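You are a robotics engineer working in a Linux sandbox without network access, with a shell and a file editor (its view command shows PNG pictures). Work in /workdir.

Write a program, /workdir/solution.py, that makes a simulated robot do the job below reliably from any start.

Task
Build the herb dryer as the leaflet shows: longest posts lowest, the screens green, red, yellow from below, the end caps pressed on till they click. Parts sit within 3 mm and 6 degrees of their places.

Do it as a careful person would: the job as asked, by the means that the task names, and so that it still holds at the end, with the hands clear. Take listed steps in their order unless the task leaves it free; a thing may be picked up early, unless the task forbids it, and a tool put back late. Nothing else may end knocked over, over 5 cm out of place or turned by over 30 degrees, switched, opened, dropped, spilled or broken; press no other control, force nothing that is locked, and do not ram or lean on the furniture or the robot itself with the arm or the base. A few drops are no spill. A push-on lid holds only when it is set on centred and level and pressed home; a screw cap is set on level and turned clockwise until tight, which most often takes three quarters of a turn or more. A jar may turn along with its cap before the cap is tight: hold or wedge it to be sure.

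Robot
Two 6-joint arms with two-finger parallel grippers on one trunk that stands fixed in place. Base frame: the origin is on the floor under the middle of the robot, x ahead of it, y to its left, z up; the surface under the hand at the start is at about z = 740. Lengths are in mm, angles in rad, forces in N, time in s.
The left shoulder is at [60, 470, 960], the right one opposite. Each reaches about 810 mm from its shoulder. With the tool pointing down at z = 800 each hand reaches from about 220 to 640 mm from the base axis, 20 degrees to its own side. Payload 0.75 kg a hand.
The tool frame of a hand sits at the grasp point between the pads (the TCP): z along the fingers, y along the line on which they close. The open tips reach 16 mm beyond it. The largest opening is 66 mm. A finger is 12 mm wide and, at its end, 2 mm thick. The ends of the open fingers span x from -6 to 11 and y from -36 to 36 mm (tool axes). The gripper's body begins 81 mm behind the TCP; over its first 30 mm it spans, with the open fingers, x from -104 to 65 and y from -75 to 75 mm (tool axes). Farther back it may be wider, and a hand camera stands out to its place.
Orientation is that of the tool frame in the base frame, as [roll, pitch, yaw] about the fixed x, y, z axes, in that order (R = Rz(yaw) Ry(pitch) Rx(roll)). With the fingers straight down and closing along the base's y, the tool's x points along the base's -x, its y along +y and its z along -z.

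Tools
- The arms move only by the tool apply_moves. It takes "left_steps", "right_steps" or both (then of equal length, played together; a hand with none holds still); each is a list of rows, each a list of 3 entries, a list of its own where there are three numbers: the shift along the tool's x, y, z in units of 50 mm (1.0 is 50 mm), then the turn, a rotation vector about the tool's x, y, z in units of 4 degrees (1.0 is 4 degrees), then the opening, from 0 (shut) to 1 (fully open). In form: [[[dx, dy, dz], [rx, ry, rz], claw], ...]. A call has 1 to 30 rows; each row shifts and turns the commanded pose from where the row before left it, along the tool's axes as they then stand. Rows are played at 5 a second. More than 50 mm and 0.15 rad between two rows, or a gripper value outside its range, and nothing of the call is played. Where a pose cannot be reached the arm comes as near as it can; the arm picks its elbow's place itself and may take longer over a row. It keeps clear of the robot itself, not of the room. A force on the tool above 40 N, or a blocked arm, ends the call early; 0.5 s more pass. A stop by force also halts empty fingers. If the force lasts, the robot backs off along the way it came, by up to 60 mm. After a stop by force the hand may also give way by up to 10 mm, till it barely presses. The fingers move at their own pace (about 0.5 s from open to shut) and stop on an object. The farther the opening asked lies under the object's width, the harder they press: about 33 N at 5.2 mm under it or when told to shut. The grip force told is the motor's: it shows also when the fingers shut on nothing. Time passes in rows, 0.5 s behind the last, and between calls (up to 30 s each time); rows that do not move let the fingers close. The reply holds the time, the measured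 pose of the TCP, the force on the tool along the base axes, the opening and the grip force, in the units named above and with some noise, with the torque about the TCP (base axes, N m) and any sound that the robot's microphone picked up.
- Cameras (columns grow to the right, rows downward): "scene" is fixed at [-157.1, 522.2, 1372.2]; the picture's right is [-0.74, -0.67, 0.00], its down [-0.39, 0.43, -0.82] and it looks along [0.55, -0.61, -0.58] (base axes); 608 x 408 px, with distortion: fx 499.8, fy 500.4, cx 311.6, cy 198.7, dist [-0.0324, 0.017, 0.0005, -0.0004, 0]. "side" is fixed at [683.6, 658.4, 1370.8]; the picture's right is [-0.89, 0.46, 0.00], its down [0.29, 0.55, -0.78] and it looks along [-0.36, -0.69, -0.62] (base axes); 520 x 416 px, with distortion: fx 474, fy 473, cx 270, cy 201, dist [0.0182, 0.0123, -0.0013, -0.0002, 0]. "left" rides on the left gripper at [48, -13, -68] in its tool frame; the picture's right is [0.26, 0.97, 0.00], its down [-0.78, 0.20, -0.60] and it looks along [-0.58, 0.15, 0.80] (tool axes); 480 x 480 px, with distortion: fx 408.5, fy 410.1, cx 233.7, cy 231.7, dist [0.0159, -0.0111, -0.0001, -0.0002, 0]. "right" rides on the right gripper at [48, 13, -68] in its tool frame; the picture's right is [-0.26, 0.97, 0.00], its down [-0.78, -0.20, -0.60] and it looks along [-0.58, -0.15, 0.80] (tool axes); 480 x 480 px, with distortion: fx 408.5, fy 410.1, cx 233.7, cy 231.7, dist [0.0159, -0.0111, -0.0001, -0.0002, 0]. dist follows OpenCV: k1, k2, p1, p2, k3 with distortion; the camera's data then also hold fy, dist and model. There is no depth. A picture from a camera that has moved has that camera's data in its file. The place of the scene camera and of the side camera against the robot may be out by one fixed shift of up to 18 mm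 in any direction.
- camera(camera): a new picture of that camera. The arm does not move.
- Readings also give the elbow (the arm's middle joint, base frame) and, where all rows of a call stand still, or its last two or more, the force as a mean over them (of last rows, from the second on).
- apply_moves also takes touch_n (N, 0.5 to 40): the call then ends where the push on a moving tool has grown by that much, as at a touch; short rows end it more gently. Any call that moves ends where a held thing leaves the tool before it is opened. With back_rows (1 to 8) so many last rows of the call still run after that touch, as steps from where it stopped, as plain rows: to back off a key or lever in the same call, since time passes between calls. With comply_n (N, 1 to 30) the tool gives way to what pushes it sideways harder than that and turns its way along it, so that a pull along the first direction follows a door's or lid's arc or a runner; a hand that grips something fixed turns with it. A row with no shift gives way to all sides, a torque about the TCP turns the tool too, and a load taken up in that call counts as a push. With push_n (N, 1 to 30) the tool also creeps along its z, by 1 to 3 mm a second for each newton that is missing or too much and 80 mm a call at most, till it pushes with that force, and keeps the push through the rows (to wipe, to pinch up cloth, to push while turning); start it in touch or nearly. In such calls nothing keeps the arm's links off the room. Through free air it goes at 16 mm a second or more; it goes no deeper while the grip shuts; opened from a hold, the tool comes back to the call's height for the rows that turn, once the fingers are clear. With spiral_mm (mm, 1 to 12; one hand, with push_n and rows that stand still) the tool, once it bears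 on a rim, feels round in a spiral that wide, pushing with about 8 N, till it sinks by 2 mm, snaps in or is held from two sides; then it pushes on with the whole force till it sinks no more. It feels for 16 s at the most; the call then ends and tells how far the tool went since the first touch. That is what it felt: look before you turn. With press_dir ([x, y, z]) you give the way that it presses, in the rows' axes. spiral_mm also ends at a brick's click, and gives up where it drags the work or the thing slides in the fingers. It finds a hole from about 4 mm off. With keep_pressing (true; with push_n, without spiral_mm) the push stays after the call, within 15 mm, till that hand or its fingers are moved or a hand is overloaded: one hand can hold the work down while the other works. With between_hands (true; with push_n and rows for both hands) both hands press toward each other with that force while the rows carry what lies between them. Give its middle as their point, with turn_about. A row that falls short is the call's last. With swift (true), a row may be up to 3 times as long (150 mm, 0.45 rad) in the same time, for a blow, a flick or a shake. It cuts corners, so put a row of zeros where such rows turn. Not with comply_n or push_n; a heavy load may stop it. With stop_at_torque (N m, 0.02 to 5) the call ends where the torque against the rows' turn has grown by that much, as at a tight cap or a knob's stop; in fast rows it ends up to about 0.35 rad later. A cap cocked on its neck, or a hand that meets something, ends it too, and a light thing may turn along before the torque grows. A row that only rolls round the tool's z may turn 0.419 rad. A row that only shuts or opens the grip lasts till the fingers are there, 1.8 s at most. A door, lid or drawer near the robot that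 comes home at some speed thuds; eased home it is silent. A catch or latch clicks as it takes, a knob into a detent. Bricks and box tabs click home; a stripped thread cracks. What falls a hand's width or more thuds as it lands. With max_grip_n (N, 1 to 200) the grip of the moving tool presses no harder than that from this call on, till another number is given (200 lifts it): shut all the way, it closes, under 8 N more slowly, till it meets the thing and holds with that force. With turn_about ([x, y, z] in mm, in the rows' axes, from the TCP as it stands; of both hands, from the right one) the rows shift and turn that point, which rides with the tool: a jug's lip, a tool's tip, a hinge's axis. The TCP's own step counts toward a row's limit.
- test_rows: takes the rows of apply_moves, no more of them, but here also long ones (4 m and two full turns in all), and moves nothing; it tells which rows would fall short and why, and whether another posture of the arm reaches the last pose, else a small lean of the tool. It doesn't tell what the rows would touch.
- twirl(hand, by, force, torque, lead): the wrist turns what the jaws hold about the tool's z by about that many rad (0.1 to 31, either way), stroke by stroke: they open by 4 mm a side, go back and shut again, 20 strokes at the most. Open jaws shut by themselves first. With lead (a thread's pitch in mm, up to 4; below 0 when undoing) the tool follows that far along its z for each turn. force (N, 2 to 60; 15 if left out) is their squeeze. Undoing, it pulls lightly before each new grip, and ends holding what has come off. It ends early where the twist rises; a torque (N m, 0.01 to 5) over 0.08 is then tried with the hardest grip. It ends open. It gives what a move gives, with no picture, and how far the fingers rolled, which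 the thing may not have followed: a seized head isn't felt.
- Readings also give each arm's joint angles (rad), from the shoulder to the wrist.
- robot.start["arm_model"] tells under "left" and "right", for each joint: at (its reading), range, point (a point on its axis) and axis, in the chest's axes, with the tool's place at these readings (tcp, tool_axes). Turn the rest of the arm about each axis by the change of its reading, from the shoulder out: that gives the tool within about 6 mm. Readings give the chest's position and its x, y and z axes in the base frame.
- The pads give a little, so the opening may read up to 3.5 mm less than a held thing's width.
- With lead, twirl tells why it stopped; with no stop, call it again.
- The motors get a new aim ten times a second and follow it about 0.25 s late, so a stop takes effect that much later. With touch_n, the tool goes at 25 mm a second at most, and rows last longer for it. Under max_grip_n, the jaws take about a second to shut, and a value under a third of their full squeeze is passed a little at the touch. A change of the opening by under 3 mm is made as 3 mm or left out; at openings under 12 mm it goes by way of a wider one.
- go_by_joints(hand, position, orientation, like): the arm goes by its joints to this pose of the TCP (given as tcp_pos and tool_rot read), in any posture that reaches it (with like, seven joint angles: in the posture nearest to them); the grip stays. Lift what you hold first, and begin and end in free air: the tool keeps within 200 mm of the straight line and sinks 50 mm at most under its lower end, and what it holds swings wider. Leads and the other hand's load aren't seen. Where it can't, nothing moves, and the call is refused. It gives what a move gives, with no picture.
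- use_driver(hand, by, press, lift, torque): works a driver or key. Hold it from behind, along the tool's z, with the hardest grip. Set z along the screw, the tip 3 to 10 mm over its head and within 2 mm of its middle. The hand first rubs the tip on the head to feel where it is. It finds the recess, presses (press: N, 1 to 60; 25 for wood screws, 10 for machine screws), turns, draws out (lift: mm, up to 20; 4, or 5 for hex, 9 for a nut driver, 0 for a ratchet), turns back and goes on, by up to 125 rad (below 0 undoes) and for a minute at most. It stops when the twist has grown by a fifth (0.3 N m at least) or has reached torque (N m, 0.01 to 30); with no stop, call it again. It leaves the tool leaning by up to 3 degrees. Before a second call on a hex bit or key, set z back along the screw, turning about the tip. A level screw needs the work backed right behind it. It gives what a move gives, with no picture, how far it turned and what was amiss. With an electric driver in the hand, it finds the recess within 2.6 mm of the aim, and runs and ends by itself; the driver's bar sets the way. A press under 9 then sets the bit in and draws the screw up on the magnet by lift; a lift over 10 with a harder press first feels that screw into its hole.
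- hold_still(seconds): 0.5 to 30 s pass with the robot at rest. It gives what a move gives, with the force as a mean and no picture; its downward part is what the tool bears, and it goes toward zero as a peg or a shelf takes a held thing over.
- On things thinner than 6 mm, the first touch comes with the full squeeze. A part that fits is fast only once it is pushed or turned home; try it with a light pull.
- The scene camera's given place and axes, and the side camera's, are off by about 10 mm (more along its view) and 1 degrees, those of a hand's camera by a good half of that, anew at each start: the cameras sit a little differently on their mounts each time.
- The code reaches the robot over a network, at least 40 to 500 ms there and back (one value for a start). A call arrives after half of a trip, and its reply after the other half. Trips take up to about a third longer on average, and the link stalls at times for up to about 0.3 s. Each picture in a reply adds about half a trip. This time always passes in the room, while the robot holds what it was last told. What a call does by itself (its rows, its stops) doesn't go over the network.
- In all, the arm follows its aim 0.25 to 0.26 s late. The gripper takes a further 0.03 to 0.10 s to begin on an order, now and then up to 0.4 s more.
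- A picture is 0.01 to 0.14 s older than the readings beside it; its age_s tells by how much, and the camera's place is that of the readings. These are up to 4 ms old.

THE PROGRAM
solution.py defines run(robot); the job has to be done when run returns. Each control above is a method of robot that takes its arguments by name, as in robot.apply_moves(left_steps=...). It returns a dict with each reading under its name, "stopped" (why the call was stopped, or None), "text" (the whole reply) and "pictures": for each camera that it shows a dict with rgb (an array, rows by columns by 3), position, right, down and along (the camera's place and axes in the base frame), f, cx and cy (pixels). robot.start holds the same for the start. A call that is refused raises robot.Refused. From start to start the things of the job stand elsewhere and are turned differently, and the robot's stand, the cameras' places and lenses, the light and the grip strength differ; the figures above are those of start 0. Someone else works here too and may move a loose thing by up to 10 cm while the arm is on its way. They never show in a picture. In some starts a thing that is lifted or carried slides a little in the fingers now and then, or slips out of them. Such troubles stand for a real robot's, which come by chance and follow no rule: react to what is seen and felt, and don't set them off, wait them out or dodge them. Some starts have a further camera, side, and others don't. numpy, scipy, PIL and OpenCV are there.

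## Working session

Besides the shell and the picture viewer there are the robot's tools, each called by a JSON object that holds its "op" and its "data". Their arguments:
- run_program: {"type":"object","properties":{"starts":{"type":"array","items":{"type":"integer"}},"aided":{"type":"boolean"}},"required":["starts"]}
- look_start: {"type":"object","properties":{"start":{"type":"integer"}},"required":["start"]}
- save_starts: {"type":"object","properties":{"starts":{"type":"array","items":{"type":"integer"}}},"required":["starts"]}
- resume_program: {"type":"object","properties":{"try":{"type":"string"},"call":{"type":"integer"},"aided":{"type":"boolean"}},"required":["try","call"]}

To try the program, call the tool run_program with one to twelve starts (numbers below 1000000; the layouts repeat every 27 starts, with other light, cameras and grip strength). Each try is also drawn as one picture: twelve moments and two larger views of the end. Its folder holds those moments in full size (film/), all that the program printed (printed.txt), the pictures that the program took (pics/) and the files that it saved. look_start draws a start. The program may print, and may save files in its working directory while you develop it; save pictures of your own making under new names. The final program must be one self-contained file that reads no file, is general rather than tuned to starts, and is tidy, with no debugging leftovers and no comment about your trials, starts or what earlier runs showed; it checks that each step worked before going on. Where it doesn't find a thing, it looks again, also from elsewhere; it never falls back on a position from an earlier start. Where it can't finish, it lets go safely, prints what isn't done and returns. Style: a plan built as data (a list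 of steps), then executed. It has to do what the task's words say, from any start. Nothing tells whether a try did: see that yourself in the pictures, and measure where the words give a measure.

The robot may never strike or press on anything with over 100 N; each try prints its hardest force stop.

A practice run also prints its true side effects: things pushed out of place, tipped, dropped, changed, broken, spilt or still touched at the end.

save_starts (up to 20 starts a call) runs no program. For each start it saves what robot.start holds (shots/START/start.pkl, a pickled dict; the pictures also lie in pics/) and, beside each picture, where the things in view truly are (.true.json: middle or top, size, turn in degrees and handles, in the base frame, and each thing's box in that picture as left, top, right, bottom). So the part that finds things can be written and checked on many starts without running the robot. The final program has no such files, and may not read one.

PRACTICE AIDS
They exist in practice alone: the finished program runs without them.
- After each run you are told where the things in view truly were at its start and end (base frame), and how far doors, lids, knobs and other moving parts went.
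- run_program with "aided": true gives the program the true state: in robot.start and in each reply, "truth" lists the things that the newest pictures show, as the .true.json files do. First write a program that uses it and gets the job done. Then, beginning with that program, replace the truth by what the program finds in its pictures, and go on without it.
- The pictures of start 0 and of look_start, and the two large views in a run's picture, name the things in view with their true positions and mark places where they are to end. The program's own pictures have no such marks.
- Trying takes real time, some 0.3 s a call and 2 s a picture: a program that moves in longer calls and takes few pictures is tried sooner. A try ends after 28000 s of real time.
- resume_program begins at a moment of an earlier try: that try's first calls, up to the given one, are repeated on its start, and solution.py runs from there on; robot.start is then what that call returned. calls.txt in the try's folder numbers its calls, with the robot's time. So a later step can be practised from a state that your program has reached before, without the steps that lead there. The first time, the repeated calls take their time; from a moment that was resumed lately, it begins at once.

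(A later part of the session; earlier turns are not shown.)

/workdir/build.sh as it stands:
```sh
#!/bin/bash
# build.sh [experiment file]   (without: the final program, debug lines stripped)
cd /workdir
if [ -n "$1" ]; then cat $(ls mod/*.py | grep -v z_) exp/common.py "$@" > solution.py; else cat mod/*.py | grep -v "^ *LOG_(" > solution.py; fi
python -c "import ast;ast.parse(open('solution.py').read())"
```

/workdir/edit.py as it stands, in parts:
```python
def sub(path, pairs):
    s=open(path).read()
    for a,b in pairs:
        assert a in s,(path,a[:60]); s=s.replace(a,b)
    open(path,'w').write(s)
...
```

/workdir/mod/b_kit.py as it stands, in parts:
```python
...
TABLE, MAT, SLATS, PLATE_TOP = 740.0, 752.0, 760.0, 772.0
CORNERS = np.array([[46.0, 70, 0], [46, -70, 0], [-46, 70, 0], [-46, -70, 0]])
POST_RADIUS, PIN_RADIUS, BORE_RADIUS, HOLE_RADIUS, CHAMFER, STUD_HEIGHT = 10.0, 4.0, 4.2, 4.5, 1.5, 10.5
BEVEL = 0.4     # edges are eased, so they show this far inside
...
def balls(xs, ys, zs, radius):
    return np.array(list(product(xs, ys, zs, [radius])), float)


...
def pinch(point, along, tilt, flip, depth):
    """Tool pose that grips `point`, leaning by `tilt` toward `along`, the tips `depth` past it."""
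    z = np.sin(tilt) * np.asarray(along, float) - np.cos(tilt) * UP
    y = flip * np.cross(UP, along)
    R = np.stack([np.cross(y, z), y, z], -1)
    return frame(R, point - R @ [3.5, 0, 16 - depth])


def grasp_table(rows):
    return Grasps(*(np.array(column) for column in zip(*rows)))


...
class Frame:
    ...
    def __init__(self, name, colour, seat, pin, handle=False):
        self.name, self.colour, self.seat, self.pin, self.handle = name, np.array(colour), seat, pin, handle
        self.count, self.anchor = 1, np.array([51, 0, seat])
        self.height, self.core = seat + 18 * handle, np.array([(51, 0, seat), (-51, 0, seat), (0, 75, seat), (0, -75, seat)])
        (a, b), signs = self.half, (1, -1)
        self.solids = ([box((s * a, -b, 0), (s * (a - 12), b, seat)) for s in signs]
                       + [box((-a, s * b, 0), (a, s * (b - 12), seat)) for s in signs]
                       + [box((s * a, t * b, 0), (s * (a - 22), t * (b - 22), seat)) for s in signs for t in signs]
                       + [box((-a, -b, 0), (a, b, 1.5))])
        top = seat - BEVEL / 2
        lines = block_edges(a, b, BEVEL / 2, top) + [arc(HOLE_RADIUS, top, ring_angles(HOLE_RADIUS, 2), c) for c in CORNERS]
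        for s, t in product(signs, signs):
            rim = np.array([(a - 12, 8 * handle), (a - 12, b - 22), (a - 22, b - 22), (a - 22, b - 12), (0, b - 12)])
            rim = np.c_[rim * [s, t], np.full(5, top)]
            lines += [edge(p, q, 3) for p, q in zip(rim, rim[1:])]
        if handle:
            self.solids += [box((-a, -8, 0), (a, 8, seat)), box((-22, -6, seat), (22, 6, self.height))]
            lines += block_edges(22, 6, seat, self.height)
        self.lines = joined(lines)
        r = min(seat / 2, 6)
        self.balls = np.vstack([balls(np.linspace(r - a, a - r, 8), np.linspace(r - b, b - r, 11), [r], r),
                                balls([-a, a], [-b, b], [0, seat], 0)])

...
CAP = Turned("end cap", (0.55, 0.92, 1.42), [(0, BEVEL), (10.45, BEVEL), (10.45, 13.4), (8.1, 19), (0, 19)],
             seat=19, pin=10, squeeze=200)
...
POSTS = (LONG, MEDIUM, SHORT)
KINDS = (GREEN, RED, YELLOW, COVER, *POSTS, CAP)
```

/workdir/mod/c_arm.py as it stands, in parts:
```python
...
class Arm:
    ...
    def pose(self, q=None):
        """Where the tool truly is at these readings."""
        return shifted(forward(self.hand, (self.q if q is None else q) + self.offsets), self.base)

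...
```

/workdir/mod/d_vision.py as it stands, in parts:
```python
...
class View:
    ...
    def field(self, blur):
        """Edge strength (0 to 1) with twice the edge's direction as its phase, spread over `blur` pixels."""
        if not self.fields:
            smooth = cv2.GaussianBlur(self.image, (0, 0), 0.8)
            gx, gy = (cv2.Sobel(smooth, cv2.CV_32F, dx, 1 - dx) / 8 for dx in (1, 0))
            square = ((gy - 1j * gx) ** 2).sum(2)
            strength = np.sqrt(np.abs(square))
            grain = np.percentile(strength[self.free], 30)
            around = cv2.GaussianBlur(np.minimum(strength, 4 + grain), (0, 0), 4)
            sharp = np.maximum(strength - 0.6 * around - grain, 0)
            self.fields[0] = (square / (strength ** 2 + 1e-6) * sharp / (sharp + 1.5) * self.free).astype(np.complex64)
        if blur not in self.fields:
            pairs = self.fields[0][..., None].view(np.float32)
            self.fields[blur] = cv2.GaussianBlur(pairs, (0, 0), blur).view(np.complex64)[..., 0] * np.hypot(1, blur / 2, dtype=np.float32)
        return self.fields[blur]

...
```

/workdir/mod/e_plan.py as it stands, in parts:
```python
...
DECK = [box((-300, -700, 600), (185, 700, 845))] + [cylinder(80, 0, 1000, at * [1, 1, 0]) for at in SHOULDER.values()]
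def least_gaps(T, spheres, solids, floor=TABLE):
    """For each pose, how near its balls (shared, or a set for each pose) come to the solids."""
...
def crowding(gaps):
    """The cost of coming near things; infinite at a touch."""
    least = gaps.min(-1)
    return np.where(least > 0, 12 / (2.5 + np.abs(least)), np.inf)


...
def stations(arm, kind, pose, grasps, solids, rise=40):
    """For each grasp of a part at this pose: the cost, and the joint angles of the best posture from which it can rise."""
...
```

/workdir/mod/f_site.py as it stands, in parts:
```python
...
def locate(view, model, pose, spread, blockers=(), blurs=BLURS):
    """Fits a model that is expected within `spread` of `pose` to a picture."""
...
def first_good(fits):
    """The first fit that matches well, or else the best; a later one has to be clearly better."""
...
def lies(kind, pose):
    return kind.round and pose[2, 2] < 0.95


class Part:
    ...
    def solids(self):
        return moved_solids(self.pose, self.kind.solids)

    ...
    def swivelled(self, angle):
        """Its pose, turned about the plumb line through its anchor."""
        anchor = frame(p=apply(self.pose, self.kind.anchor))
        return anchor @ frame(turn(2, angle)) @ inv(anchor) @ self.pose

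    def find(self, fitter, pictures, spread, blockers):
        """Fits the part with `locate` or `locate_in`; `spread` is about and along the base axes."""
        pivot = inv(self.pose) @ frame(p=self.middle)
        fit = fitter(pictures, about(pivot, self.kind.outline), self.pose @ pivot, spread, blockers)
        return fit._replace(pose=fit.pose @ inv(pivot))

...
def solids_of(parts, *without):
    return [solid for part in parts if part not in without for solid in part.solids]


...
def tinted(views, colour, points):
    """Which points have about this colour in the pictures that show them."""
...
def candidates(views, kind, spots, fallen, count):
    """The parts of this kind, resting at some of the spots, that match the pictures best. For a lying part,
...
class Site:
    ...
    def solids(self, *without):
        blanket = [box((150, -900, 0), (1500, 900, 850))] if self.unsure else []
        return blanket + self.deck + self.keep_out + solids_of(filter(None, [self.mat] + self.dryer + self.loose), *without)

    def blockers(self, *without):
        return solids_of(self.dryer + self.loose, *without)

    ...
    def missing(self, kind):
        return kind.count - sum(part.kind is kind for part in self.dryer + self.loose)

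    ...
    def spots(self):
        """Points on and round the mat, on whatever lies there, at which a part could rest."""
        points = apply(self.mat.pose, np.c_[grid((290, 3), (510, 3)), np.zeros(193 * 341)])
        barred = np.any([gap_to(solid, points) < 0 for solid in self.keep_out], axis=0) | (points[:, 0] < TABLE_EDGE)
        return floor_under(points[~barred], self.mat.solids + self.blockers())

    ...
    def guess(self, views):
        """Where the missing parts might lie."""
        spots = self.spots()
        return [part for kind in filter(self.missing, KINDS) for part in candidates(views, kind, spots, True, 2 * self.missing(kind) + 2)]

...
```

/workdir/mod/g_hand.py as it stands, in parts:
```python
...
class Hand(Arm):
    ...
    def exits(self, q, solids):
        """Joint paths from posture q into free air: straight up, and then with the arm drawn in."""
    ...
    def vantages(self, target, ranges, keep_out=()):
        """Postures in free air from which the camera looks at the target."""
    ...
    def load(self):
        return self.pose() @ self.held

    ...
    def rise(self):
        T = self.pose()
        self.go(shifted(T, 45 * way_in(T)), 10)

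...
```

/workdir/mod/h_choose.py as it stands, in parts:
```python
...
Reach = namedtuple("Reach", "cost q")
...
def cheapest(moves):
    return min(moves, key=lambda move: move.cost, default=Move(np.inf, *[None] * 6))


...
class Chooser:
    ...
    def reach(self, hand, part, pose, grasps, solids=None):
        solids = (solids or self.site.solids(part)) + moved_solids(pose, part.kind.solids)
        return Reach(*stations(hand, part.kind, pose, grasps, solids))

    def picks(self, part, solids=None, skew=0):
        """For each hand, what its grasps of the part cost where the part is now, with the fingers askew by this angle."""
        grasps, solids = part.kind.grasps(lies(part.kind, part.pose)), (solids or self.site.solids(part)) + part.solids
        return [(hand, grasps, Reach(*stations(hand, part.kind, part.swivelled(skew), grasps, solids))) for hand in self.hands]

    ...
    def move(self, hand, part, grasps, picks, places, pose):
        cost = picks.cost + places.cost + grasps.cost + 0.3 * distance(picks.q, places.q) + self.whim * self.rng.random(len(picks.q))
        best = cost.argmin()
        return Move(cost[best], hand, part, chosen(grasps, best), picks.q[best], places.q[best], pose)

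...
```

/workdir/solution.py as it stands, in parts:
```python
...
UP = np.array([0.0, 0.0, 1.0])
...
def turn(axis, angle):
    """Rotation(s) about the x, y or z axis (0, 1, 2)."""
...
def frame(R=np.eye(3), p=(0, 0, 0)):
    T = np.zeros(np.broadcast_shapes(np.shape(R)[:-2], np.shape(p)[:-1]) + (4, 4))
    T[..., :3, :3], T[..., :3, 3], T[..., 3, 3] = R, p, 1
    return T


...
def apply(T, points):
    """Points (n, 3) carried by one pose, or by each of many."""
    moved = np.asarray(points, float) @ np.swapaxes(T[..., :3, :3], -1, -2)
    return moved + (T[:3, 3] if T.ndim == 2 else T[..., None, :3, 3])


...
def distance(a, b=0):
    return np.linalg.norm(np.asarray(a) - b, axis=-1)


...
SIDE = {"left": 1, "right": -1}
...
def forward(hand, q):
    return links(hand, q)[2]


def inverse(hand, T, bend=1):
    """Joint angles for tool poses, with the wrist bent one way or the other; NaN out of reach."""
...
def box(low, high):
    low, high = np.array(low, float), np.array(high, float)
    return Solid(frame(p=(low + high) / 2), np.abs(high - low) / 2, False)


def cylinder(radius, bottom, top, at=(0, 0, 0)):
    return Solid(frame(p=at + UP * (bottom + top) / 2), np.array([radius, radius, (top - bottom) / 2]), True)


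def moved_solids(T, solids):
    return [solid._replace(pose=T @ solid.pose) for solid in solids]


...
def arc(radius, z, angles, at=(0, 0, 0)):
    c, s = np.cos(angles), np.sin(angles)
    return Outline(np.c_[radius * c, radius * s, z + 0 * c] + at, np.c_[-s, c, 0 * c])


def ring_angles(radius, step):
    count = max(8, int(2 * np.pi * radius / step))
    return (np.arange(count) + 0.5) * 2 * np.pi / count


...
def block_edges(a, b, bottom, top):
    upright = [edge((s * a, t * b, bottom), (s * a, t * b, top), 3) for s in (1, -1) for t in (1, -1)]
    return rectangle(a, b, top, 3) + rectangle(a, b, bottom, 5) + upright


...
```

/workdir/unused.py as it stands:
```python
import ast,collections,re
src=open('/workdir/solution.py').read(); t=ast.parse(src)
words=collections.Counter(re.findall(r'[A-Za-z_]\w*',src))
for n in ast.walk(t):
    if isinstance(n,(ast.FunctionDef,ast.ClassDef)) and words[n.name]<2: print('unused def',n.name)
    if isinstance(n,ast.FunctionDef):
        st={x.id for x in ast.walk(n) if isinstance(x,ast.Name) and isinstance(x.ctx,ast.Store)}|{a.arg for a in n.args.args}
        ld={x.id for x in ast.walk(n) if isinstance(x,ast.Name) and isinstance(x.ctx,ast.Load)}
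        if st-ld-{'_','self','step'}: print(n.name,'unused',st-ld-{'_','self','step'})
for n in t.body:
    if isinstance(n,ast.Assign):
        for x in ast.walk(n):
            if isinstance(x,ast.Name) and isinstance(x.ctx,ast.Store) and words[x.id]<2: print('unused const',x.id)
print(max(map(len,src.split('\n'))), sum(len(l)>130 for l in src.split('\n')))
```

```bash
cd /workdir && cp -r mod old_mod_ctx8 && ./build.sh && python unused.py; awk 'length>125 {print FILENAME":"FNR": "length}' solution.py | wc -l; awk 'length>120' solution.py | wc -l; awk 'length>130 {print FNR": "$0}' solution.py; wc -l solution.py
```

```text
grasps unused {'lying'}
outline unused {'eye'}
144 10
16
38
339:         for (z, width, a, threading), (depth, b), (gap, c), tilt, flip in product(places, depths, [(9, 0), (5.5, 0.6)], tilts, (1, -1)):
347:         return grasp_table([(pinch(over + 6 * np.array([np.cos(tilt), 0, np.sin(tilt)]), (1, 0, 0), tilt, 1, 0), 0, 0, 5 * tilt, 0)
695:             self.fields[blur] = cv2.GaussianBlur(pairs, (0, 0), blur).view(np.complex64)[..., 0] * np.hypot(1, blur / 2, dtype=np.float32)
1025:     cost[left] += crowding(least_gaps(forward(arm.hand, q[left]), spheres[opens == 0], DECK, 0))      # the robot minds its deck by the readings
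1238:             round_it += [box((a + 25, side * b, -12), (900, side * 900, 130)), box((-a, side * (b + 45), -12), (a, side * 900, 25))]
1311:         return [part for kind in filter(self.missing, KINDS) for part in candidates(views, kind, spots, True, 2 * self.missing(kind) + 2)]
1408:         for out, back in sorted(product(self.exits(start, solids), self.exits(goal, solids)), key=lambda pair: sum(map(len, pair))):
1691:         cost = picks.cost + places.cost + grasps.cost + 0.3 * distance(picks.q, places.q) + self.whim * self.rng.random(len(picks.q))
1699:         return self.site.solids(part, *(other for other in self.site.loose if other.kind in earlier)) + moved_solids(plate, [tower])
1745:         others = sorted((other for other in self.site.loose if other is not part), key=lambda other: distance(other.middle, part.middle))
2062 solution.py
```

```bash
cd /workdir && for f in mod/*.py; do awk -v f=$f 'length>120 && $0 !~ /^ *LOG_\(/ {print f":"FNR": "$0}' $f; done
```

```text
mod/b_kit.py:11: Grasps = namedtuple("Grasps", "pose width opening cost threading")     # threading: the further cost of setting it on a pin
mod/b_kit.py:80:         """Ways to hold it, up to a turn about its axis. It threads best when held high and steeply, the camera behind."""
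mod/b_kit.py:85:             places = [(self.seat - 11, body, 0, 0), (self.seat - 6, body, 0.5, 0)] + [(*at, 1, np.inf) for at in makeshifts]
mod/b_kit.py:88:         for (z, width, a, threading), (depth, b), (gap, c), tilt, flip in product(places, depths, [(9, 0), (5.5, 0.6)], tilts, (1, -1)):
mod/b_kit.py:96:         return grasp_table([(pinch(over + 6 * np.array([np.cos(tilt), 0, np.sin(tilt)]), (1, 0, 0), tilt, 1, 0), 0, 0, 5 * tilt, 0)
mod/b_kit.py:108:         self.height, self.core = seat + 18 * handle, np.array([(51, 0, seat), (-51, 0, seat), (0, 75, seat), (0, -75, seat)])
mod/b_kit.py:115:         lines = block_edges(a, b, BEVEL / 2, top) + [arc(HOLE_RADIUS, top, ring_angles(HOLE_RADIUS, 2), c) for c in CORNERS]
mod/b_kit.py:156:     solids = [box((*-half, MAT - PLATE_TOP), (*half, -BEVEL))] + [cylinder(3.8, 0, STUD_HEIGHT - CHAMFER, c) for c in CORNERS]
mod/c_arm.py:148:         """A short move by the joints. Unlike rows, it sets the aim itself and crosses the wrist's dead point for sure."""
mod/d_vision.py:62:             self.fields[blur] = cv2.GaussianBlur(pairs, (0, 0), blur).view(np.complex64)[..., 0] * np.hypot(1, blur / 2, dtype=np.float32)
mod/d_vision.py:133:     """How well a model matches for each change of its pose; a sight is a view, an outline and a pose in the camera's axes."""
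mod/d_xcalib.py:127:     grey = plain & (np.ptp(view.image, axis=2) < 0.25 * brightness) & (brightness < 1.2 * np.median(brightness[view.free]))
mod/e_plan.py:48:     cost = (0.06 / (0.02 + np.abs(margin)) + 0.25 / (0.05 + np.abs(q[..., 4])) + 0.35 / np.maximum(q[..., 2] - 0.2, 0.01)
mod/e_plan.py:59:     """For each grasp of a part at this pose: the cost, and the joint angles of the best posture from which it can rise."""
mod/e_plan.py:75:     cost[left] += crowding(least_gaps(forward(arm.hand, q[left]), spheres[opens == 0], DECK, 0))      # the robot minds its deck by the readings
mod/f_site.py:137:     coloured = {height: spots[tinted(views, kind.colour, spots + height * UP)] for height in {height for _, height in rests}}
mod/f_site.py:177:         return blanket + self.deck + self.keep_out + solids_of(filter(None, [self.mat] + self.dryer + self.loose), *without)
mod/f_site.py:202:             round_it += [box((a + 25, side * b, -12), (900, side * 900, 130)), box((-a, side * (b + 45), -12), (a, side * 900, 25))]
mod/f_site.py:254:         for part in parts + [Part(CAP, part.pose @ over) for part in parts if part.kind is CAP and not lies(CAP, part.pose)]:
mod/f_site.py:281:         return [part for kind in filter(self.missing, KINDS) for part in candidates(views, kind, spots, True, 2 * self.missing(kind) + 2)]
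mod/f_site.py:287:         near = [part for kind in (POSTS if guess.kind in POSTS else [guess.kind]) for fallen, count in ((False, 1), (True, 3))
mod/f_site.py:301:         self.room = 2 * cv2.distanceTransform(np.pad(bare.reshape(171, 401), 1).astype(np.uint8), cv2.DIST_L2, 5)[1:-1, 1:-1]
mod/g_hand.py:32:             spheres = np.vstack([spheres, np.c_[apply(self.held, self.part.kind.balls[:, :3]), self.part.kind.balls[:, 3]]])
mod/g_hand.py:53:         for out, back in sorted(product(self.exits(start, solids), self.exits(goal, solids)), key=lambda pair: sum(map(len, pair))):
mod/g_hand.py:78:         q = inverse(self.hand, frame(turn(2, -0.3 * SIDE[self.hand]) @ turn(1, np.pi), [330, 420 * SIDE[self.hand], 1070]))
mod/g_hand.py:117:         fit = first_good(part.find(locate, view, wider * np.array(spread), self.site.blockers(part)) for wider in (1, 0.4, 2.2))
mod/g_hand.py:164:         fit = first_good(locate(view, model, self.pose() @ pivot, wider * spread, blockers, (6, 4, 4, 2.5, 2.5, 1.5, 1.5))
mod/h_choose.py:36:         """For each hand, what its grasps of the part cost where the part is now, with the fingers askew by this angle."""
mod/h_choose.py:38:         return [(hand, grasps, Reach(*stations(hand, part.kind, part.swivelled(skew), grasps, solids))) for hand in self.hands]
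mod/h_choose.py:52:         cost = picks.cost + places.cost + grasps.cost + 0.3 * distance(picks.q, places.q) + self.whim * self.rng.random(len(picks.q))
mod/h_choose.py:60:         return self.site.solids(part, *(other for other in self.site.loose if other.kind in earlier)) + moved_solids(plate, [tower])
mod/h_choose.py:63:         """The move toward the first goal that leaves the best parts for the other goals, or one that prepares for it."""
mod/h_choose.py:71:             moves.append([cheapest(self.move(hand, part, grasps, pick, place, goal) for (hand, grasps, pick), (_, _, place)
mod/h_choose.py:72:                                    in zip(options, places[lies(kind, part.pose)])) for part, options in zip(parts, picks)])
mod/h_choose.py:98:                 second = cheapest(self.move(hand, part, grasps, self.reach(hand, part, pose, grasps, later), place, goal)
mod/h_choose.py:106:         """The move that takes away a neighbour which keeps the hands from a part; or else one that takes the part askew."""
mod/h_choose.py:107:         others = sorted((other for other in self.site.loose if other is not part), key=lambda other: distance(other.middle, part.middle))
mod/i_job.py:145:         options = [(hand, q) for hand in self.hands for q in hand.vantages(target, size / 2 + np.array([190, 230, 280, 340]))]
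```

```bash
cd /workdir && cp solution.py /tmp/before.py && python - <<'E'
from edit import sub
sub('mod/b_kit.py',[
('''Grasps = namedtuple("Grasps", "pose width opening cost threading")     # threading: the further cost of setting it on a pin''',
 '''Grasps = namedtuple("Grasps", "pose width opening cost threading")     # threading: the cost of setting it on a pin'''),
('''"""Ways to hold it, up to a turn about its axis. It threads best when held high and steeply, the camera behind."""''',
 '''"""Ways to hold it, up to a turn about its axis. It threads best held high and steeply, the camera behind."""'''),
('''            places = [(self.seat - 11, body, 0, 0), (self.seat - 6, body, 0.5, 0)] + [(*at, 1, np.inf) for at in makeshifts]''',
 '''            places = ([(self.seat - 11, body, 0, 0), (self.seat - 6, body, 0.5, 0)]
                      + [(*at, 1, np.inf) for at in makeshifts])'''),
('''        for (z, width, a, threading), (depth, b), (gap, c), tilt, flip in product(places, depths, [(9, 0), (5.5, 0.6)], tilts, (1, -1)):''',
 '''        gaps = [(9, 0), (5.5, 0.6)]
        for (z, width, a, threading), (depth, b), (gap, c), tilt, flip in product(places, depths, gaps, tilts, (1, -1)):'''),
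('''        return grasp_table([(pinch(over + 6 * np.array([np.cos(tilt), 0, np.sin(tilt)]), (1, 0, 0), tilt, 1, 0), 0, 0, 5 * tilt, 0)
                            for tilt in np.radians(np.arange(6, 61, 6))])''',
 '''        return grasp_table([(pinch(over + 6 * np.array([np.cos(tilt), 0, np.sin(tilt)]), (1, 0, 0), tilt, 1, 0),
                             0, 0, 5 * tilt, 0) for tilt in np.radians(np.arange(6, 61, 6))])'''),
('''        self.count, self.anchor = 1, np.array([51, 0, seat])
        self.height, self.core = seat + 18 * handle, np.array([(51, 0, seat), (-51, 0, seat), (0, 75, seat), (0, -75, seat)])''',
 '''        self.count, self.anchor, self.height = 1, np.array([51, 0, seat]), seat + 18 * handle
        self.core = np.array([(51, 0, seat), (-51, 0, seat), (0, 75, seat), (0, -75, seat)])'''),
('''        lines = block_edges(a, b, BEVEL / 2, top) + [arc(HOLE_RADIUS, top, ring_angles(HOLE_RADIUS, 2), c) for c in CORNERS]''',
 '''        lines = (block_edges(a, b, BEVEL / 2, top)
                 + [arc(HOLE_RADIUS, top, ring_angles(HOLE_RADIUS, 2), c) for c in CORNERS])'''),
('''    solids = [box((*-half, MAT - PLATE_TOP), (*half, -BEVEL))] + [cylinder(3.8, 0, STUD_HEIGHT - CHAMFER, c) for c in CORNERS]''',
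 '''    solids = ([box((*-half, MAT - PLATE_TOP), (*half, -BEVEL))]
              + [cylinder(3.8, 0, STUD_HEIGHT - CHAMFER, c) for c in CORNERS])'''),
])
sub('mod/c_arm.py',[('''"""A short move by the joints. Unlike rows, it sets the aim itself and crosses the wrist's dead point for sure."""''',
 '''"""A short move by the joints. Unlike rows, it sets the aim itself and can cross the wrist's dead point."""''')])
sub('mod/d_vision.py',[('''            pairs = self.fields[0][..., None].view(np.float32)
            self.fields[blur] = cv2.GaussianBlur(pairs, (0, 0), blur).view(np.complex64)[..., 0] * np.hypot(1, blur / 2, dtype=np.float32)''',
 '''            pairs = cv2.GaussianBlur(self.fields[0][..., None].view(np.float32), (0, 0), blur)
            self.fields[blur] = pairs.view(np.complex64)[..., 0] * np.hypot(1, blur / 2, dtype=np.float32)'''),
('''"""How well a model matches for each change of its pose; a sight is a view, an outline and a pose in the camera's axes."""''',
 '''"""How well a model matches for each change of its pose. A sight is a view, an outline and its pose in that view."""''')])
sub('mod/d_xcalib.py',[('''    grey = plain & (np.ptp(view.image, axis=2) < 0.25 * brightness) & (brightness < 1.2 * np.median(brightness[view.free]))''',
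 '''    grey = (plain & (np.ptp(view.image, axis=2) < 0.25 * brightness)
            & (brightness < 1.2 * np.median(brightness[view.free])))''')])
sub('mod/e_plan.py',[('''    cost = (0.06 / (0.02 + np.abs(margin)) + 0.25 / (0.05 + np.abs(q[..., 4])) + 0.35 / np.maximum(q[..., 2] - 0.2, 0.01)
            + 0.5 * np.abs(q[..., 3]) + 0.15 * np.abs(q[..., 5]))''',
 '''    cost = (0.06 / (0.02 + np.abs(margin)) + 0.25 / (0.05 + np.abs(q[..., 4]))
            + 0.35 / np.maximum(q[..., 2] - 0.2, 0.01) + 0.5 * np.abs(q[..., 3]) + 0.15 * np.abs(q[..., 5]))'''),
('''"""For each grasp of a part at this pose: the cost, and the joint angles of the best posture from which it can rise."""''',
 '''"""For each grasp of a part at this pose: the cost and the angles of the best posture from which it can rise."""'''),
('''    cost[left] += crowding(least_gaps(forward(arm.hand, q[left]), spheres[opens == 0], DECK, 0))      # the robot minds its deck by the readings''',
 '''    as_read = forward(arm.hand, q[left])      # the robot minds its deck by the readings
    cost[left] += crowding(least_gaps(as_read, spheres[opens == 0], DECK, 0))''')])
sub('mod/f_site.py',[('''    coloured = {height: spots[tinted(views, kind.colour, spots + height * UP)] for height in {height for _, height in rests}}''',
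 '''    coloured = {height: spots[tinted(views, kind.colour, spots + height * UP)]
                for height in {height for _, height in rests}}'''),
('''        return blanket + self.deck + self.keep_out + solids_of(filter(None, [self.mat] + self.dryer + self.loose), *without)''',
 '''        parts = filter(None, [self.mat] + self.dryer + self.loose)
        return blanket + self.deck + self.keep_out + solids_of(parts, *without)'''),
('''            round_it += [box((a + 25, side * b, -12), (900, side * 900, 130)), box((-a, side * (b + 45), -12), (a, side * 900, 25))]''',
 '''            round_it += [box((a + 25, side * b, -12), (900, side * 900, 130)),
                         box((-a, side * (b + 45), -12), (a, side * 900, 25))]'''),
('''        for part in parts + [Part(CAP, part.pose @ over) for part in parts if part.kind is CAP and not lies(CAP, part.pose)]:''',
 '''        on_heads = [Part(CAP, part.pose @ over) for part in parts if part.kind is CAP and not lies(CAP, part.pose)]
        for part in parts + on_heads:'''),
('''        return [part for kind in filter(self.missing, KINDS) for part in candidates(views, kind, spots, True, 2 * self.missing(kind) + 2)]''',
 '''        return [part for kind in filter(self.missing, KINDS)
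                for part in candidates(views, kind, spots, True, 2 * self.missing(kind) + 2)]'''),
('''        near = [part for kind in (POSTS if guess.kind in POSTS else [guess.kind]) for fallen, count in ((False, 1), (True, 3))
''','''        kinds = POSTS if guess.kind in POSTS else [guess.kind]
        near = [part for kind in kinds for fallen, count in ((False, 1), (True, 3))
'''),
('''        self.room = 2 * cv2.distanceTransform(np.pad(bare.reshape(171, 401), 1).astype(np.uint8), cv2.DIST_L2, 5)[1:-1, 1:-1]''',
 '''        bordered = np.pad(bare.reshape(171, 401), 1).astype(np.uint8)
        self.room = 2 * cv2.distanceTransform(bordered, cv2.DIST_L2, 5)[1:-1, 1:-1]''')])
sub('mod/g_hand.py',[('''            spheres = np.vstack([spheres, np.c_[apply(self.held, self.part.kind.balls[:, :3]), self.part.kind.balls[:, 3]]])''',
 '''            load = self.part.kind.balls
            spheres = np.vstack([spheres, np.c_[apply(self.held, load[:, :3]), load[:, 3]]])'''),
('''        for out, back in sorted(product(self.exits(start, solids), self.exits(goal, solids)), key=lambda pair: sum(map(len, pair))):''',
 '''        pairs = product(self.exits(start, solids), self.exits(goal, solids))
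        for out, back in sorted(pairs, key=lambda pair: sum(map(len, pair))):'''),
('''        q = inverse(self.hand, frame(turn(2, -0.3 * SIDE[self.hand]) @ turn(1, np.pi), [330, 420 * SIDE[self.hand], 1070]))''',
 '''        side = SIDE[self.hand]
        q = inverse(self.hand, frame(turn(2, -0.3 * side) @ turn(1, np.pi), [330, 420 * side, 1070]))'''),
('''        fit = first_good(part.find(locate, view, wider * np.array(spread), self.site.blockers(part)) for wider in (1, 0.4, 2.2))''',
 '''        fit = first_good(part.find(locate, view, wider * np.array(spread), self.site.blockers(part))
                         for wider in (1, 0.4, 2.2))'''),
('''        fit = first_good(locate(view, model, self.pose() @ pivot, wider * spread, blockers, (6, 4, 4, 2.5, 2.5, 1.5, 1.5))
''','''        blurs = (6, 4, 4, 2.5, 2.5, 1.5, 1.5)
        fit = first_good(locate(view, model, self.pose() @ pivot, wider * spread, blockers, blurs)
''')])
sub('mod/h_choose.py',[('''"""For each hand, what its grasps of the part cost where the part is now, with the fingers askew by this angle."""''',
 '''"""For each hand, what its grasps of the part cost where it is now, with the fingers askew by this angle."""'''),
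('''        return [(hand, grasps, Reach(*stations(hand, part.kind, part.swivelled(skew), grasps, solids))) for hand in self.hands]''',
 '''        pose = part.swivelled(skew)
        return [(hand, grasps, Reach(*stations(hand, part.kind, pose, grasps, solids))) for hand in self.hands]'''),
('''        cost = picks.cost + places.cost + grasps.cost + 0.3 * distance(picks.q, places.q) + self.whim * self.rng.random(len(picks.q))''',
 '''        cost = (picks.cost + places.cost + grasps.cost + 0.3 * distance(picks.q, places.q)
                + self.whim * self.rng.random(len(picks.q)))'''),
('''        return self.site.solids(part, *(other for other in self.site.loose if other.kind in earlier)) + moved_solids(plate, [tower])''',
 '''        used_up = [other for other in self.site.loose if other.kind in earlier]
        return self.site.solids(part, *used_up) + moved_solids(plate, [tower])'''),
('''"""The move toward the first goal that leaves the best parts for the other goals, or one that prepares for it."""''',
 '''"""The move to the first goal that leaves the best parts for the other goals, or one that prepares for it."""'''),
('''            moves.append([cheapest(self.move(hand, part, grasps, pick, place, goal) for (hand, grasps, pick), (_, _, place)
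                                   in zip(options, places[lies(kind, part.pose)])) for part, options in zip(parts, picks)])''',
 '''            moves.append([cheapest(self.move(hand, part, grasps, pick, place, goal)
                                   for (hand, grasps, pick), (*_, place) in zip(options, places[lies(kind, part.pose)]))
                          for part, options in zip(parts, picks)])'''),
('''                second = cheapest(self.move(hand, part, grasps, self.reach(hand, part, pose, grasps, later), place, goal)
                                  for hand, grasps, place in seconds[lies(kind, pose)])''',
 '''                second = cheapest(
                    self.move(hand, part, grasps, self.reach(hand, part, pose, grasps, later), place, goal)
                    for hand, grasps, place in seconds[lies(kind, pose)])'''),
('''"""The move that takes away a neighbour which keeps the hands from a part; or else one that takes the part askew."""''',
 '''"""The move that clears away a neighbour which keeps the hands from a part, or else takes the part askew."""'''),
('''        others = sorted((other for other in self.site.loose if other is not part), key=lambda other: distance(other.middle, part.middle))''',
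 '''        others = sorted((other for other in self.site.loose if other is not part),
                        key=lambda other: distance(other.middle, part.middle))''')])
sub('mod/i_job.py',[('''        options = [(hand, q) for hand in self.hands for q in hand.vantages(target, size / 2 + np.array([190, 230, 280, 340]))]''',
 '''        ranges = size / 2 + np.array([190, 230, 280, 340])
        options = [(hand, q) for hand in self.hands for q in hand.vantages(target, ranges)]''')])
E
./build.sh; awk 'length>120 {print FNR": "$0}' solution.py; python unused.py; diff /tmp/before.py solution.py | grep -c '^[<>]'; ./build.sh exp/full.py; export OMP_NUM_THREADS=1; time python mock.py 5 2>&1 | tail -8
```

```text
grasps unused {'lying'}
outline unused {'eye'}
120 0
111
Still running in the background as job /tmp/bash_jobs.1000/bd0aee78cdeb (pid 11188).
```

```bash
cd /workdir && cat mock.py; ps aux --sort=-%cpu | head -5; cat /tmp/bash_jobs.1000/bd0aee78cdeb/stdout
```

```text
"""Offline stand-in for the robot (smoke tests): python mock.py START [solution.py]"""
import sys, os, json, pickle, time, glob
exec(''.join(open(f'/workdir/mod/{f}.py').read() for f in ('a_geom', 'a_shapes', 'b_kit')))
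NAMES = {'long post': (LONG, (150, 85, 45)), 'medium post': (MEDIUM, (200, 170, 125)), 'short post': (SHORT, (60, 38, 28)), 'green drying screen': (GREEN, (60, 150, 75)),
         'red drying screen': (RED, (170, 40, 45)), 'yellow drying screen': (YELLOW, (215, 170, 40)), 'muslin cover': (COVER, (215, 213, 205)), 'end cap': (CAP, (45, 100, 190))}
NAMES = {n: (k, tuple(np.minimum(k.colour * 95, 255))) for n, (k, c) in NAMES.items()}
def layout(st):
    out = []
    for t in json.load(open(f'/workdir/shots/{st % 27}/pics/000_scene.true.json'))['things']:
        if t['name'] == 'end cap': continue
        k = NAMES[t['name']][0]; c = np.array(t['centre'], float)
        if t['tilt'] > 45:
            R = turn(2, (np.radians(t["yaw"]) + np.pi) % np.pi - np.pi / 2) @ turn(1, np.pi / 2); c[2] = 750; out.append([t['name'], frame(R, c - R[:, 2] * k.height / 2)])
        else: out.append([t['name'], frame(p=[c[0], c[1], t['foot_top_z'][0]])])
    off = [p for k, p in out if k.startswith('green')][0][:3, 3] - [360, 265, 760]
    return out + [['end cap', frame(p=off + [x, y, 752])] for x, y in ((330, -118), (330, -66), (330, -14), (333, 141))], off
def render(T, pic, solids):
    n = 480; f, cx, cy = pic['f'], pic['cx'], pic['cy']; fy = pic['fy']
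    u, v = np.meshgrid(np.arange(n, dtype=np.float32), np.arange(n, dtype=np.float32)); D = np.dstack([(u - cx) / f, (v - cy) / fy, np.ones_like(u)])
    Z = np.full((n, n), 1e9, np.float32); im = np.full((n, n, 3), 40, np.float32); sg = np.array(list(product((1, -1), repeat=3)))
    for s, col in solids:
        M = inv(s.pose) @ T; c = apply(inv(M), sg * s.half)
        if (c[:, 2] < 5).all(): continue
        if (c[:, 2] > 5).all():
            p = c[:, :2] / c[:, 2:] * [f, fy] + [cx, cy]; lo = np.clip(p.min(0), 0, n).astype(int); hi = np.clip(p.max(0) + 2, 0, n).astype(int)
        else: lo, hi = (0, 0), (n, n)
        w = np.s_[lo[1]:hi[1], lo[0]:hi[0]]
        if D[w].size == 0: continue
        r = D[w] @ M[:3, :3].T.astype(np.float32) + 1e-9; o = M[:3, 3].astype(np.float32); h = s.half.astype(np.float32)
        a, b = (-h - o) / r, (h - o) / r; en, le = np.minimum(a, b), np.maximum(a, b)
        if s.round:
            sq = (r[..., :2] ** 2).sum(-1); m = -(r[..., :2] @ o[:2]) / sq; sp = np.sqrt(np.maximum(m ** 2 - (o[:2] @ o[:2] - h[0] ** 2) / sq, 0))
            en[..., :2], le[..., :2] = (m - sp)[..., None], (m + sp)[..., None]
        t = en.max(-1); hit = (t < le.min(-1)) & (t > 0) & (t < Z[w])
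        if not hit.any(): continue
        ax = en[hit].argmax(-1); N = -np.eye(3)[ax] * np.sign(r[hit])
        if s.round: P = o + r[hit] * t[hit][:, None]; N = np.where((ax < 2)[:, None], P * [1, 1, 0] / h[0], N)
        Z[w][hit] = t[hit]; im[w][hit] = np.outer(0.62 + 0.33 * (N @ s.pose[:3, :3].T) @ unit([-.35, .25, 1]), col)
    return np.clip(cv2.GaussianBlur(im, (0, 0), 0.6) + np.random.normal(0, 1.5, im.shape), 0, 255).astype(np.uint8)
class Robot:
    class Refused(Exception): pass
    LAG = np.array([[-2, 7, -3, -3, -1, -3], [3, 52, 13, 3, 6, 3]]) / 1000
    def __init__(s, st):
        s.rng = np.random.default_rng(st); s0 = pickle.load(open(f'/workdir/shots/{st % 27}/start.pkl', 'rb')); s.things, s.off = layout(st); s.t = 0; s.calls = 0; s.pics = 0
        s.q = {h: np.delete(s0[h + '_joint angles'], 2) * READING_SIGNS[h] for h in SIDE}; s.aim = dict(s.q); s.T = {h: forward(h, s.q[h]) for h in SIDE}
        s.err = {h: s.rng.normal(size=6) * [.005, .004, .004, .03, .03, .03] for h in SIDE}; s.width = {h: 66. for h in SIDE}; s.held = {h: None for h in SIDE}
        s.pic = {h: {k: v for k, v in s0['pictures'][h].items() if k not in ('dist', 'rgb')} for h in SIDE}
        s.mount = {h: inv(frame(Rotation.from_euler('xyz', s0[h + '_tool_rot']).as_matrix(), s0[h + '_tcp_pos'])) @ frame(Rotation.from_matrix(np.c_[p['right'], p['down'], p['along']]).as_matrix(), p['position']) for h, p in s.pic.items()}
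        o = s.off; s.plate = frame(p=o + [460, -40, 772])
        s.fixed = [(box((200, -900, 700), (1000, 900, 740)), (190, 140, 90)), (box(o + [264, -440, 740], o + [604, 360, 752]), (115, 135, 150)), (box(o + [700, -200, 740], o + [900, 200, 950]), (200, 200, 195))]
        s.fixed += [(x, (190, 150, 50) if x.round else (95, 95, 95)) for x in moved_solids(s.plate, PLATE.solids)]
        s.start = s.reply(); s.start['pictures'] = {h: s.camera(h)['pictures'][h] for h in SIDE}; s.hits = {}
    def true(s, h): return forward(h, s.q[h] + s.err[h])
    def truth(s):
        out = []
        for n, T in s.things:
            k = NAMES[n][0]; tilt = np.degrees(np.arccos(np.clip(T[2, 2], -1, 1)))
            out.append(dict(name=n, centre=apply(T, k.height / 2 * UP).tolist(), tilt=round(tilt), yaw=np.degrees(np.arctan2(T[1, 2], T[0, 2])), foot_top_z=[T[2, 3], T[2, 3] + k.height]))
        return out
    def reply(s, text=''):
        r = dict(time=s.t, stopped=None, text=text, pictures={}, truth=s.truth()); s.calls += 1
        for h in SIDE:
            T = forward(h, s.q[h]); r.update({h + '_tcp_pos': T[:3, 3].round(1).tolist(), h + '_tool_rot': Rotation.from_matrix(T[:3, :3]).as_euler('xyz').round(3).tolist(), h + '_contact_force': [0, 0, 0],
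                h + '_grip_width': s.width[h], h + '_grip_force': 0, h + '_joint angles': np.insert(s.q[h] * READING_SIGNS[h], 2, 0).round(3).tolist()})
        return r
    def camera(s, camera):
        h = camera; s.pics += 1; solids = s.fixed + [(x, NAMES[n][1]) for n, T in s.things for x in moved_solids(T, NAMES[n][0].solids)]
        solids += [(cylinder(4.5, k.seat - 1, k.seat + .05, c)._replace(pose=T @ cylinder(4.5, k.seat - 1, k.seat + .05, c).pose), (20, 20, 20)) for n, T in s.things for k in [NAMES[n][0]] if not k.round for c in CORNERS]
        C = forward(h, s.q[h]) @ s.mount[h]; p = dict(s.pic[h], position=C[:3, 3], right=C[:3, 0], down=C[:3, 1], along=C[:3, 2])
        p['rgb'] = render(s.true(h) @ s.mount[h], p, solids); return dict(stopped=None, text='taken', pictures={h: p}, truth=s.truth())
    def step(s, h, aim):
        s.aim[h] = aim; a = aim + s.rng.normal(size=6) * .0007; s.q[h] = np.clip(s.q[h], a + s.LAG[0], a + s.LAG[1]); T = s.true(h)
        if s.held[h]: s.held[h][0][1] = T @ s.held[h][1]
        B, op = gripper_balls(h); P = apply(T, B[:, :3] + np.outer(op, [0, s.width[h], 0])); mine = s.held[h] and s.held[h][0]
        for n, sol in [('fixed', [x for x, c in s.fixed])] + [(t[0], moved_solids(t[1], NAMES[t[0]][0].solids)) for t in s.things if t is not mine and distance(t[1][:3, 3], T[:3, 3]) < 300]:
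            g = min((gap_to(x, P) - B[:, 3]).min() for x in sol)
            if g < -1.2: s.hits[s.calls, n] = round(g, 1)
    def apply_moves(s, left_steps=None, right_steps=None, **k):
        text = 'sound: click' if k.get('push_n') else ''
        for h, rows in (('left', left_steps), ('right', right_steps)):
            if not rows: continue
            json.dumps(rows); assert 1 <= len(rows) <= 30
            for d, r, c in rows:
                d, r = np.array(d) * 50, np.radians(r) * 4
                if distance(d) > 50 or distance(r) > .15 or not 0 <= c <= 1: raise s.Refused('row')
                s.T[h] = s.T[h] @ frame(rot(r), d); a = nearest_inverse(h, s.T[h], s.aim[h]); assert joint_margin(a) > -1e-6, ('short', a); s.step(h, a); s.t += .2; s.fingers(h, c * 66)
        s.t += .7; r = s.reply(text)
        for h in SIDE:
            if s.width[h] < 1 and any(n == 'end cap' and distance(T[:3, 3], s.true(h)[:3, 3]) < 36 for n, T in s.things) and len(left_steps or right_steps) == 2: r['heard'] = 'snap'
        return r
    def fingers(s, h, w):
        T = s.true(h)
        if s.held[h] and w > s.width[h] + 1:
            t = s.held[h][0]; s.held[h] = None; R = t[1][:3, :3]; k = NAMES[t[0]][0]
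            if R[2, 2] > .98: t[1] = frame(turn(2, np.arctan2(R[1, 0], R[0, 0])), t[1][:3, 3])
        if not s.held[h] and w < s.width[h]:
            for t in s.things:
                ys = np.arange(-s.width[h] / 2, s.width[h] / 2, .25); ins = np.zeros(len(ys), bool)
                for x, z in product((0, 4, 8), (16, 12, 8)): ins |= np.min([gap_to(v, apply(inv(t[1]) @ T, np.c_[0 * ys + x, ys, 0 * ys + z])) for v in NAMES[t[0]][0].solids], 0) < 0
                if ins.any() and np.ptp(ys[ins]) > w:
                    H = inv(T) @ t[1]; H[1, 3] -= (ys[ins].max() + ys[ins].min()) / 2; P = frame(p=[4, 0, 12]); s.held[h] = t, P @ frame(turn(1, s.rng.normal() * .03)) @ inv(P) @ H; s.width[h] = np.ptp(ys[ins]) - 1.4
        if not s.held[h]: s.width[h] = w
    def go_by_joints(s, hand, position, orientation, like=None):
        json.dumps([position, orientation, like]); T = frame(Rotation.from_euler('xyz', orientation).as_matrix(), position); a = nearest_inverse(hand, T, np.delete(like, 2) * READING_SIGNS[hand])
        if joint_margin(a) < 0: raise s.Refused('reach')
        for x in np.linspace(s.aim[hand], a, 12): s.step(hand, x)
        s.T[hand] = T; s.t += 2; return s.reply()
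    def hold_still(s, seconds): s.t += seconds; return s.reply()
if __name__ == '__main__':
    st = int(sys.argv[1]); src = open(sys.argv[2] if len(sys.argv) > 2 else '/workdir/solution.py').read(); os.makedirs(f'/tmp/mock{st}', exist_ok=True); os.chdir(f'/tmp/mock{st}')
    g = {}; exec(compile(src, '/workdir/solution.py', 'exec'), g); g['Eye'].sight_fingers = lambda s, v: s.of_fingers.append(g['sighting'](None, s.told_mount, np.eye(6) * 1e6, (0.001, 0.15))); r = Robot(st); t0 = time.time(); g['run'](r)
    print(f'\nmock {st}: {r.calls} calls {r.pics} pics {r.t:.0f}s sim {time.time() - t0:.0f}s cpu hits', list(r.hits.items())[:6])
USER       PID %CPU %MEM    VSZ   RSS TTY      STAT START   TIME COMMAND
root         1  0.3  0.3  66532 14452 ?        S<Ll  2026   3:29 /process_api --firecracker-init --addr 0.0.0.0:2024 --max-ws-buffer-size 32768 --block-local-connections --log-vsock-port 5002 --control-vsock-port 5001 --listen-vsock-port 2024 --tcp-readiness-only --auth-required
root     10528  0.2  0.0      0     0 ?        I    07:13   0:18 [kdamond.0]
grasps unused {'lying'}
outline unused {'eye'}
120 0
111
```

```bash
cd /workdir && cat /tmp/bash_jobs.1000/bd0aee78cdeb/stdout; ls -la /tmp/mock5; kill -INT 11206; sleep 8; cat /tmp/bash_jobs.1000/bd0aee78cdeb/stdout;  cat /tmp/bash_jobs.1000/bd0aee78cdeb/stderr; ls -la /tmp/mock5
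```

```text
grasps unused {'lying'}
outline unused {'eye'}
120 0
111
total 8
drwxr-xr-x  2 agent agent 4096 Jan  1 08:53 .
drwxrwxrwt 12 root  root  4096 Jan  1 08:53 ..
grasps unused {'lying'}
outline unused {'eye'}
120 0
111
    return chosen(whole, ~hidden(eye, whole.points, blockers))
                          ~~~~~~^^^^^^^^^^^^^^^^^^^^^^^^^^^^^
  File "/workdir/solution.py", line 250, in hidden
    behind |= np.maximum(enter.max(1), 0) < np.minimum(leave.min(1), 1)
                                                       ~~~~~~~~~^^^
    return umr_minimum(a, axis, None, out, keepdims, initial, where)
KeyboardInterrupt

real	19m56.103s
user	19m46.206s
sys	0m2.069s
total 531660
drwxr-xr-x  2 agent agent      4096 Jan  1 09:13 .
drwxrwxrwt 12 root  root       4096 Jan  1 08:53 ..
-rw-r--r--  1 agent agent  13449471 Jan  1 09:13 fits.pkl
-rw-r--r--  1 agent agent 408801611 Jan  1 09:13 log.pkl
-rw-r--r--  1 agent agent    165985 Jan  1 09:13 log.txt
-rw-r--r--  1 agent agent   4107555 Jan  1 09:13 snaps.pkl
-rw-r--r--  1 agent agent 117868728 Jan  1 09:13 survey.pkl
```

```bash
cd /workdir && grep -E "==|TROUBLE|relay" /tmp/mock5/log.txt | cut -c1-150 | head -40; grep -c guess /tmp/mock5/log.txt; grep -E " (-|\+) " /tmp/mock5/log.txt | grep -v old | awk '$0 ~ /\+/ {n++} END {print n}'; sed -n 1,400p /tmp/mock5/log.txt | grep -E "guess|\+ |views" | cut -c1-110 | head -60
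```

```text
 109  172.0 == long post left cost 6.11 [542.3 135.9 794.4] up [-0.  0.  1.] to [509.2  77.3 772. ] [0. 0. 1.] tilt 20 [ 1.2  0.  51.8] 38.00 [-0.6  0
 136  197.4 == long post right cost 6.35 [ 465.2 -172.9  794.4] up [ 0. -0.  1.] to [510.4 -62.7 772. ] [0. 0. 1.] tilt 20 [ 1.2  0.  51.8] 38.00 [ 0.
 166  229.9 == long post left cost 6.03 [382.1 185.9 794.4] up [0. 0. 1.] to [417.2  76.5 772. ] [0. 0. 1.] tilt 10 [ 2.4  0.  51.5] 38.00 [-0.7  0.4 
 194  259.6 == long post right cost 5.97 [ 464.8 -120.9  794.3] up [ 0. -0.  1.] to [418.4 -63.5 772. ] [0. 0. 1.] tilt 10 [ 2.4  0.  51.5] 38.00 [ 0.
 222  289.1 == green screen left cost 9.61 [361.1 310.9 769.2] up [ 0. -0.  1.] to [463.8   6.9 828. ] [0. 0. 1.] tilt 5 [-51.   -2.8  21.2] 30 [-0.5 
 253  328.9 == medium post left cost 6.70 [272.5 167.2 786.9] up [-0.  0.  1.] to [509.2  77.3 846. ] [0. 0. 1.] tilt 10 [ 2.4  0.  37.5] 38.00 [-1.  
 282  362.9 == medium post right cost 6.32 [ 592.4 -181.1  787. ] up [-0. -0.  1.] to [510.4 -62.7 846. ] [0. 0. 1.] tilt 20 [ 1.2  0.  37.8] 38.00 [ 
 310  392.8 == medium post right cost 7.90 [ 622.1 -110.9  774.9] up [-0. -0.  1.] to [417.2  76.5 846. ] [0. 0. 1.] tilt 40 [-1.2  0.  37.8] 38.00 [ 
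 339  422.4 relay 26.46
 339  422.4 == medium post left cost 26.46 [641.9 226.4 750.2] up [ 1. -0. -0.] to [325.9  63.  762.2] [0.5 0.9 0. ] tilt 120 [-9.1  0.  21.7] 38.00 [
 364  459.2 == medium post left cost 11.72 [343.7  93.2 762.2] up [0.5 0.9 0. ] to [418.4 -63.5 846. ] [0. 0. 1.] tilt 40 [-9.1  0.  36.4] 38.00 [-0.6
 394  494.3 == red screen right cost 9.56 [ 516.2 -297.4  769.5] up [ 0. -0.  1.] to [463.8   6.9 888. ] [0. 0. 1.] tilt 20 [-51.    0.6  22.6] 30 [ 0
 425  536.9 TROUBLE the red screen does not sit in its place
 617  829.0 TROUBLE no red screen is to be seen
 966 1392.8 TROUBLE no medium post is to be seen
1324 1983.3 TROUBLE no medium post is to be seen
1794 2747.4 TROUBLE no green screen is to be seen
2257 3507.4 TROUBLE no long post is to be seen
134
20
 101  158.2 views 0 12
 101  158.2   + medium post
 101  158.2   + long post
 101  158.2   + long post
 101  158.2   + medium post
 101  158.2   + short post
 101  158.2   + end cap
 101  158.2   + yellow screen
 101  158.2   + short post
 101  158.2   + end cap
 101  158.2   + end cap
 101  158.2   + short post
 101  158.2   + long post
 101  158.2   + short post
 101  158.2   + green screen
 101  158.2   + medium post
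 101  158.2   + red screen
 101  158.2   + end cap
 101  158.2   + muslin cover
 101  158.2   + long post
 101  158.2 guess medium post [641.1 227.7 750. ] [1. 0. 0.]
 109  172.0 views 1 2
 109  172.0   + medium post
 468  599.2 views 2 12
 481  622.2 views 3 3
 481  622.2 guess red screen [463.8   6.9 897. ] [0. 0. 1.]
 491  640.4 views 4 2
 531  693.2 views 5 12
 544  714.4 views 6 3
 544  714.4 guess red screen [463.8   6.9 897. ] [0. 0. 1.]
 554  731.0 views 7 2
 594  789.0 views 8 12
 607  810.4 views 9 3
 607  810.4 guess red screen [463.8   6.9 897. ] [0. 0. 1.]
 617  829.0 views 10 2
 659  886.2 views 11 12
 672  907.6 views 12 3
 672  907.6 guess medium post [563.3 416.3 750. ] [ 0.9 -0.4  0. ]
 680  921.4 views 13 2
 680  921.4 guess medium post [530.8 418.9 750. ] [-1.   0.2  0. ]
 687  932.9 views 14 2
 687  932.9 guess medium post [489.5 385.3 788.3] [1.  0.2 0. ]
 694  941.6 views 15 2
 694  941.6 guess medium post [476.7  76.6 856. ] [-1.  -0.2  0. ]
 703  955.3 views 16 2
```

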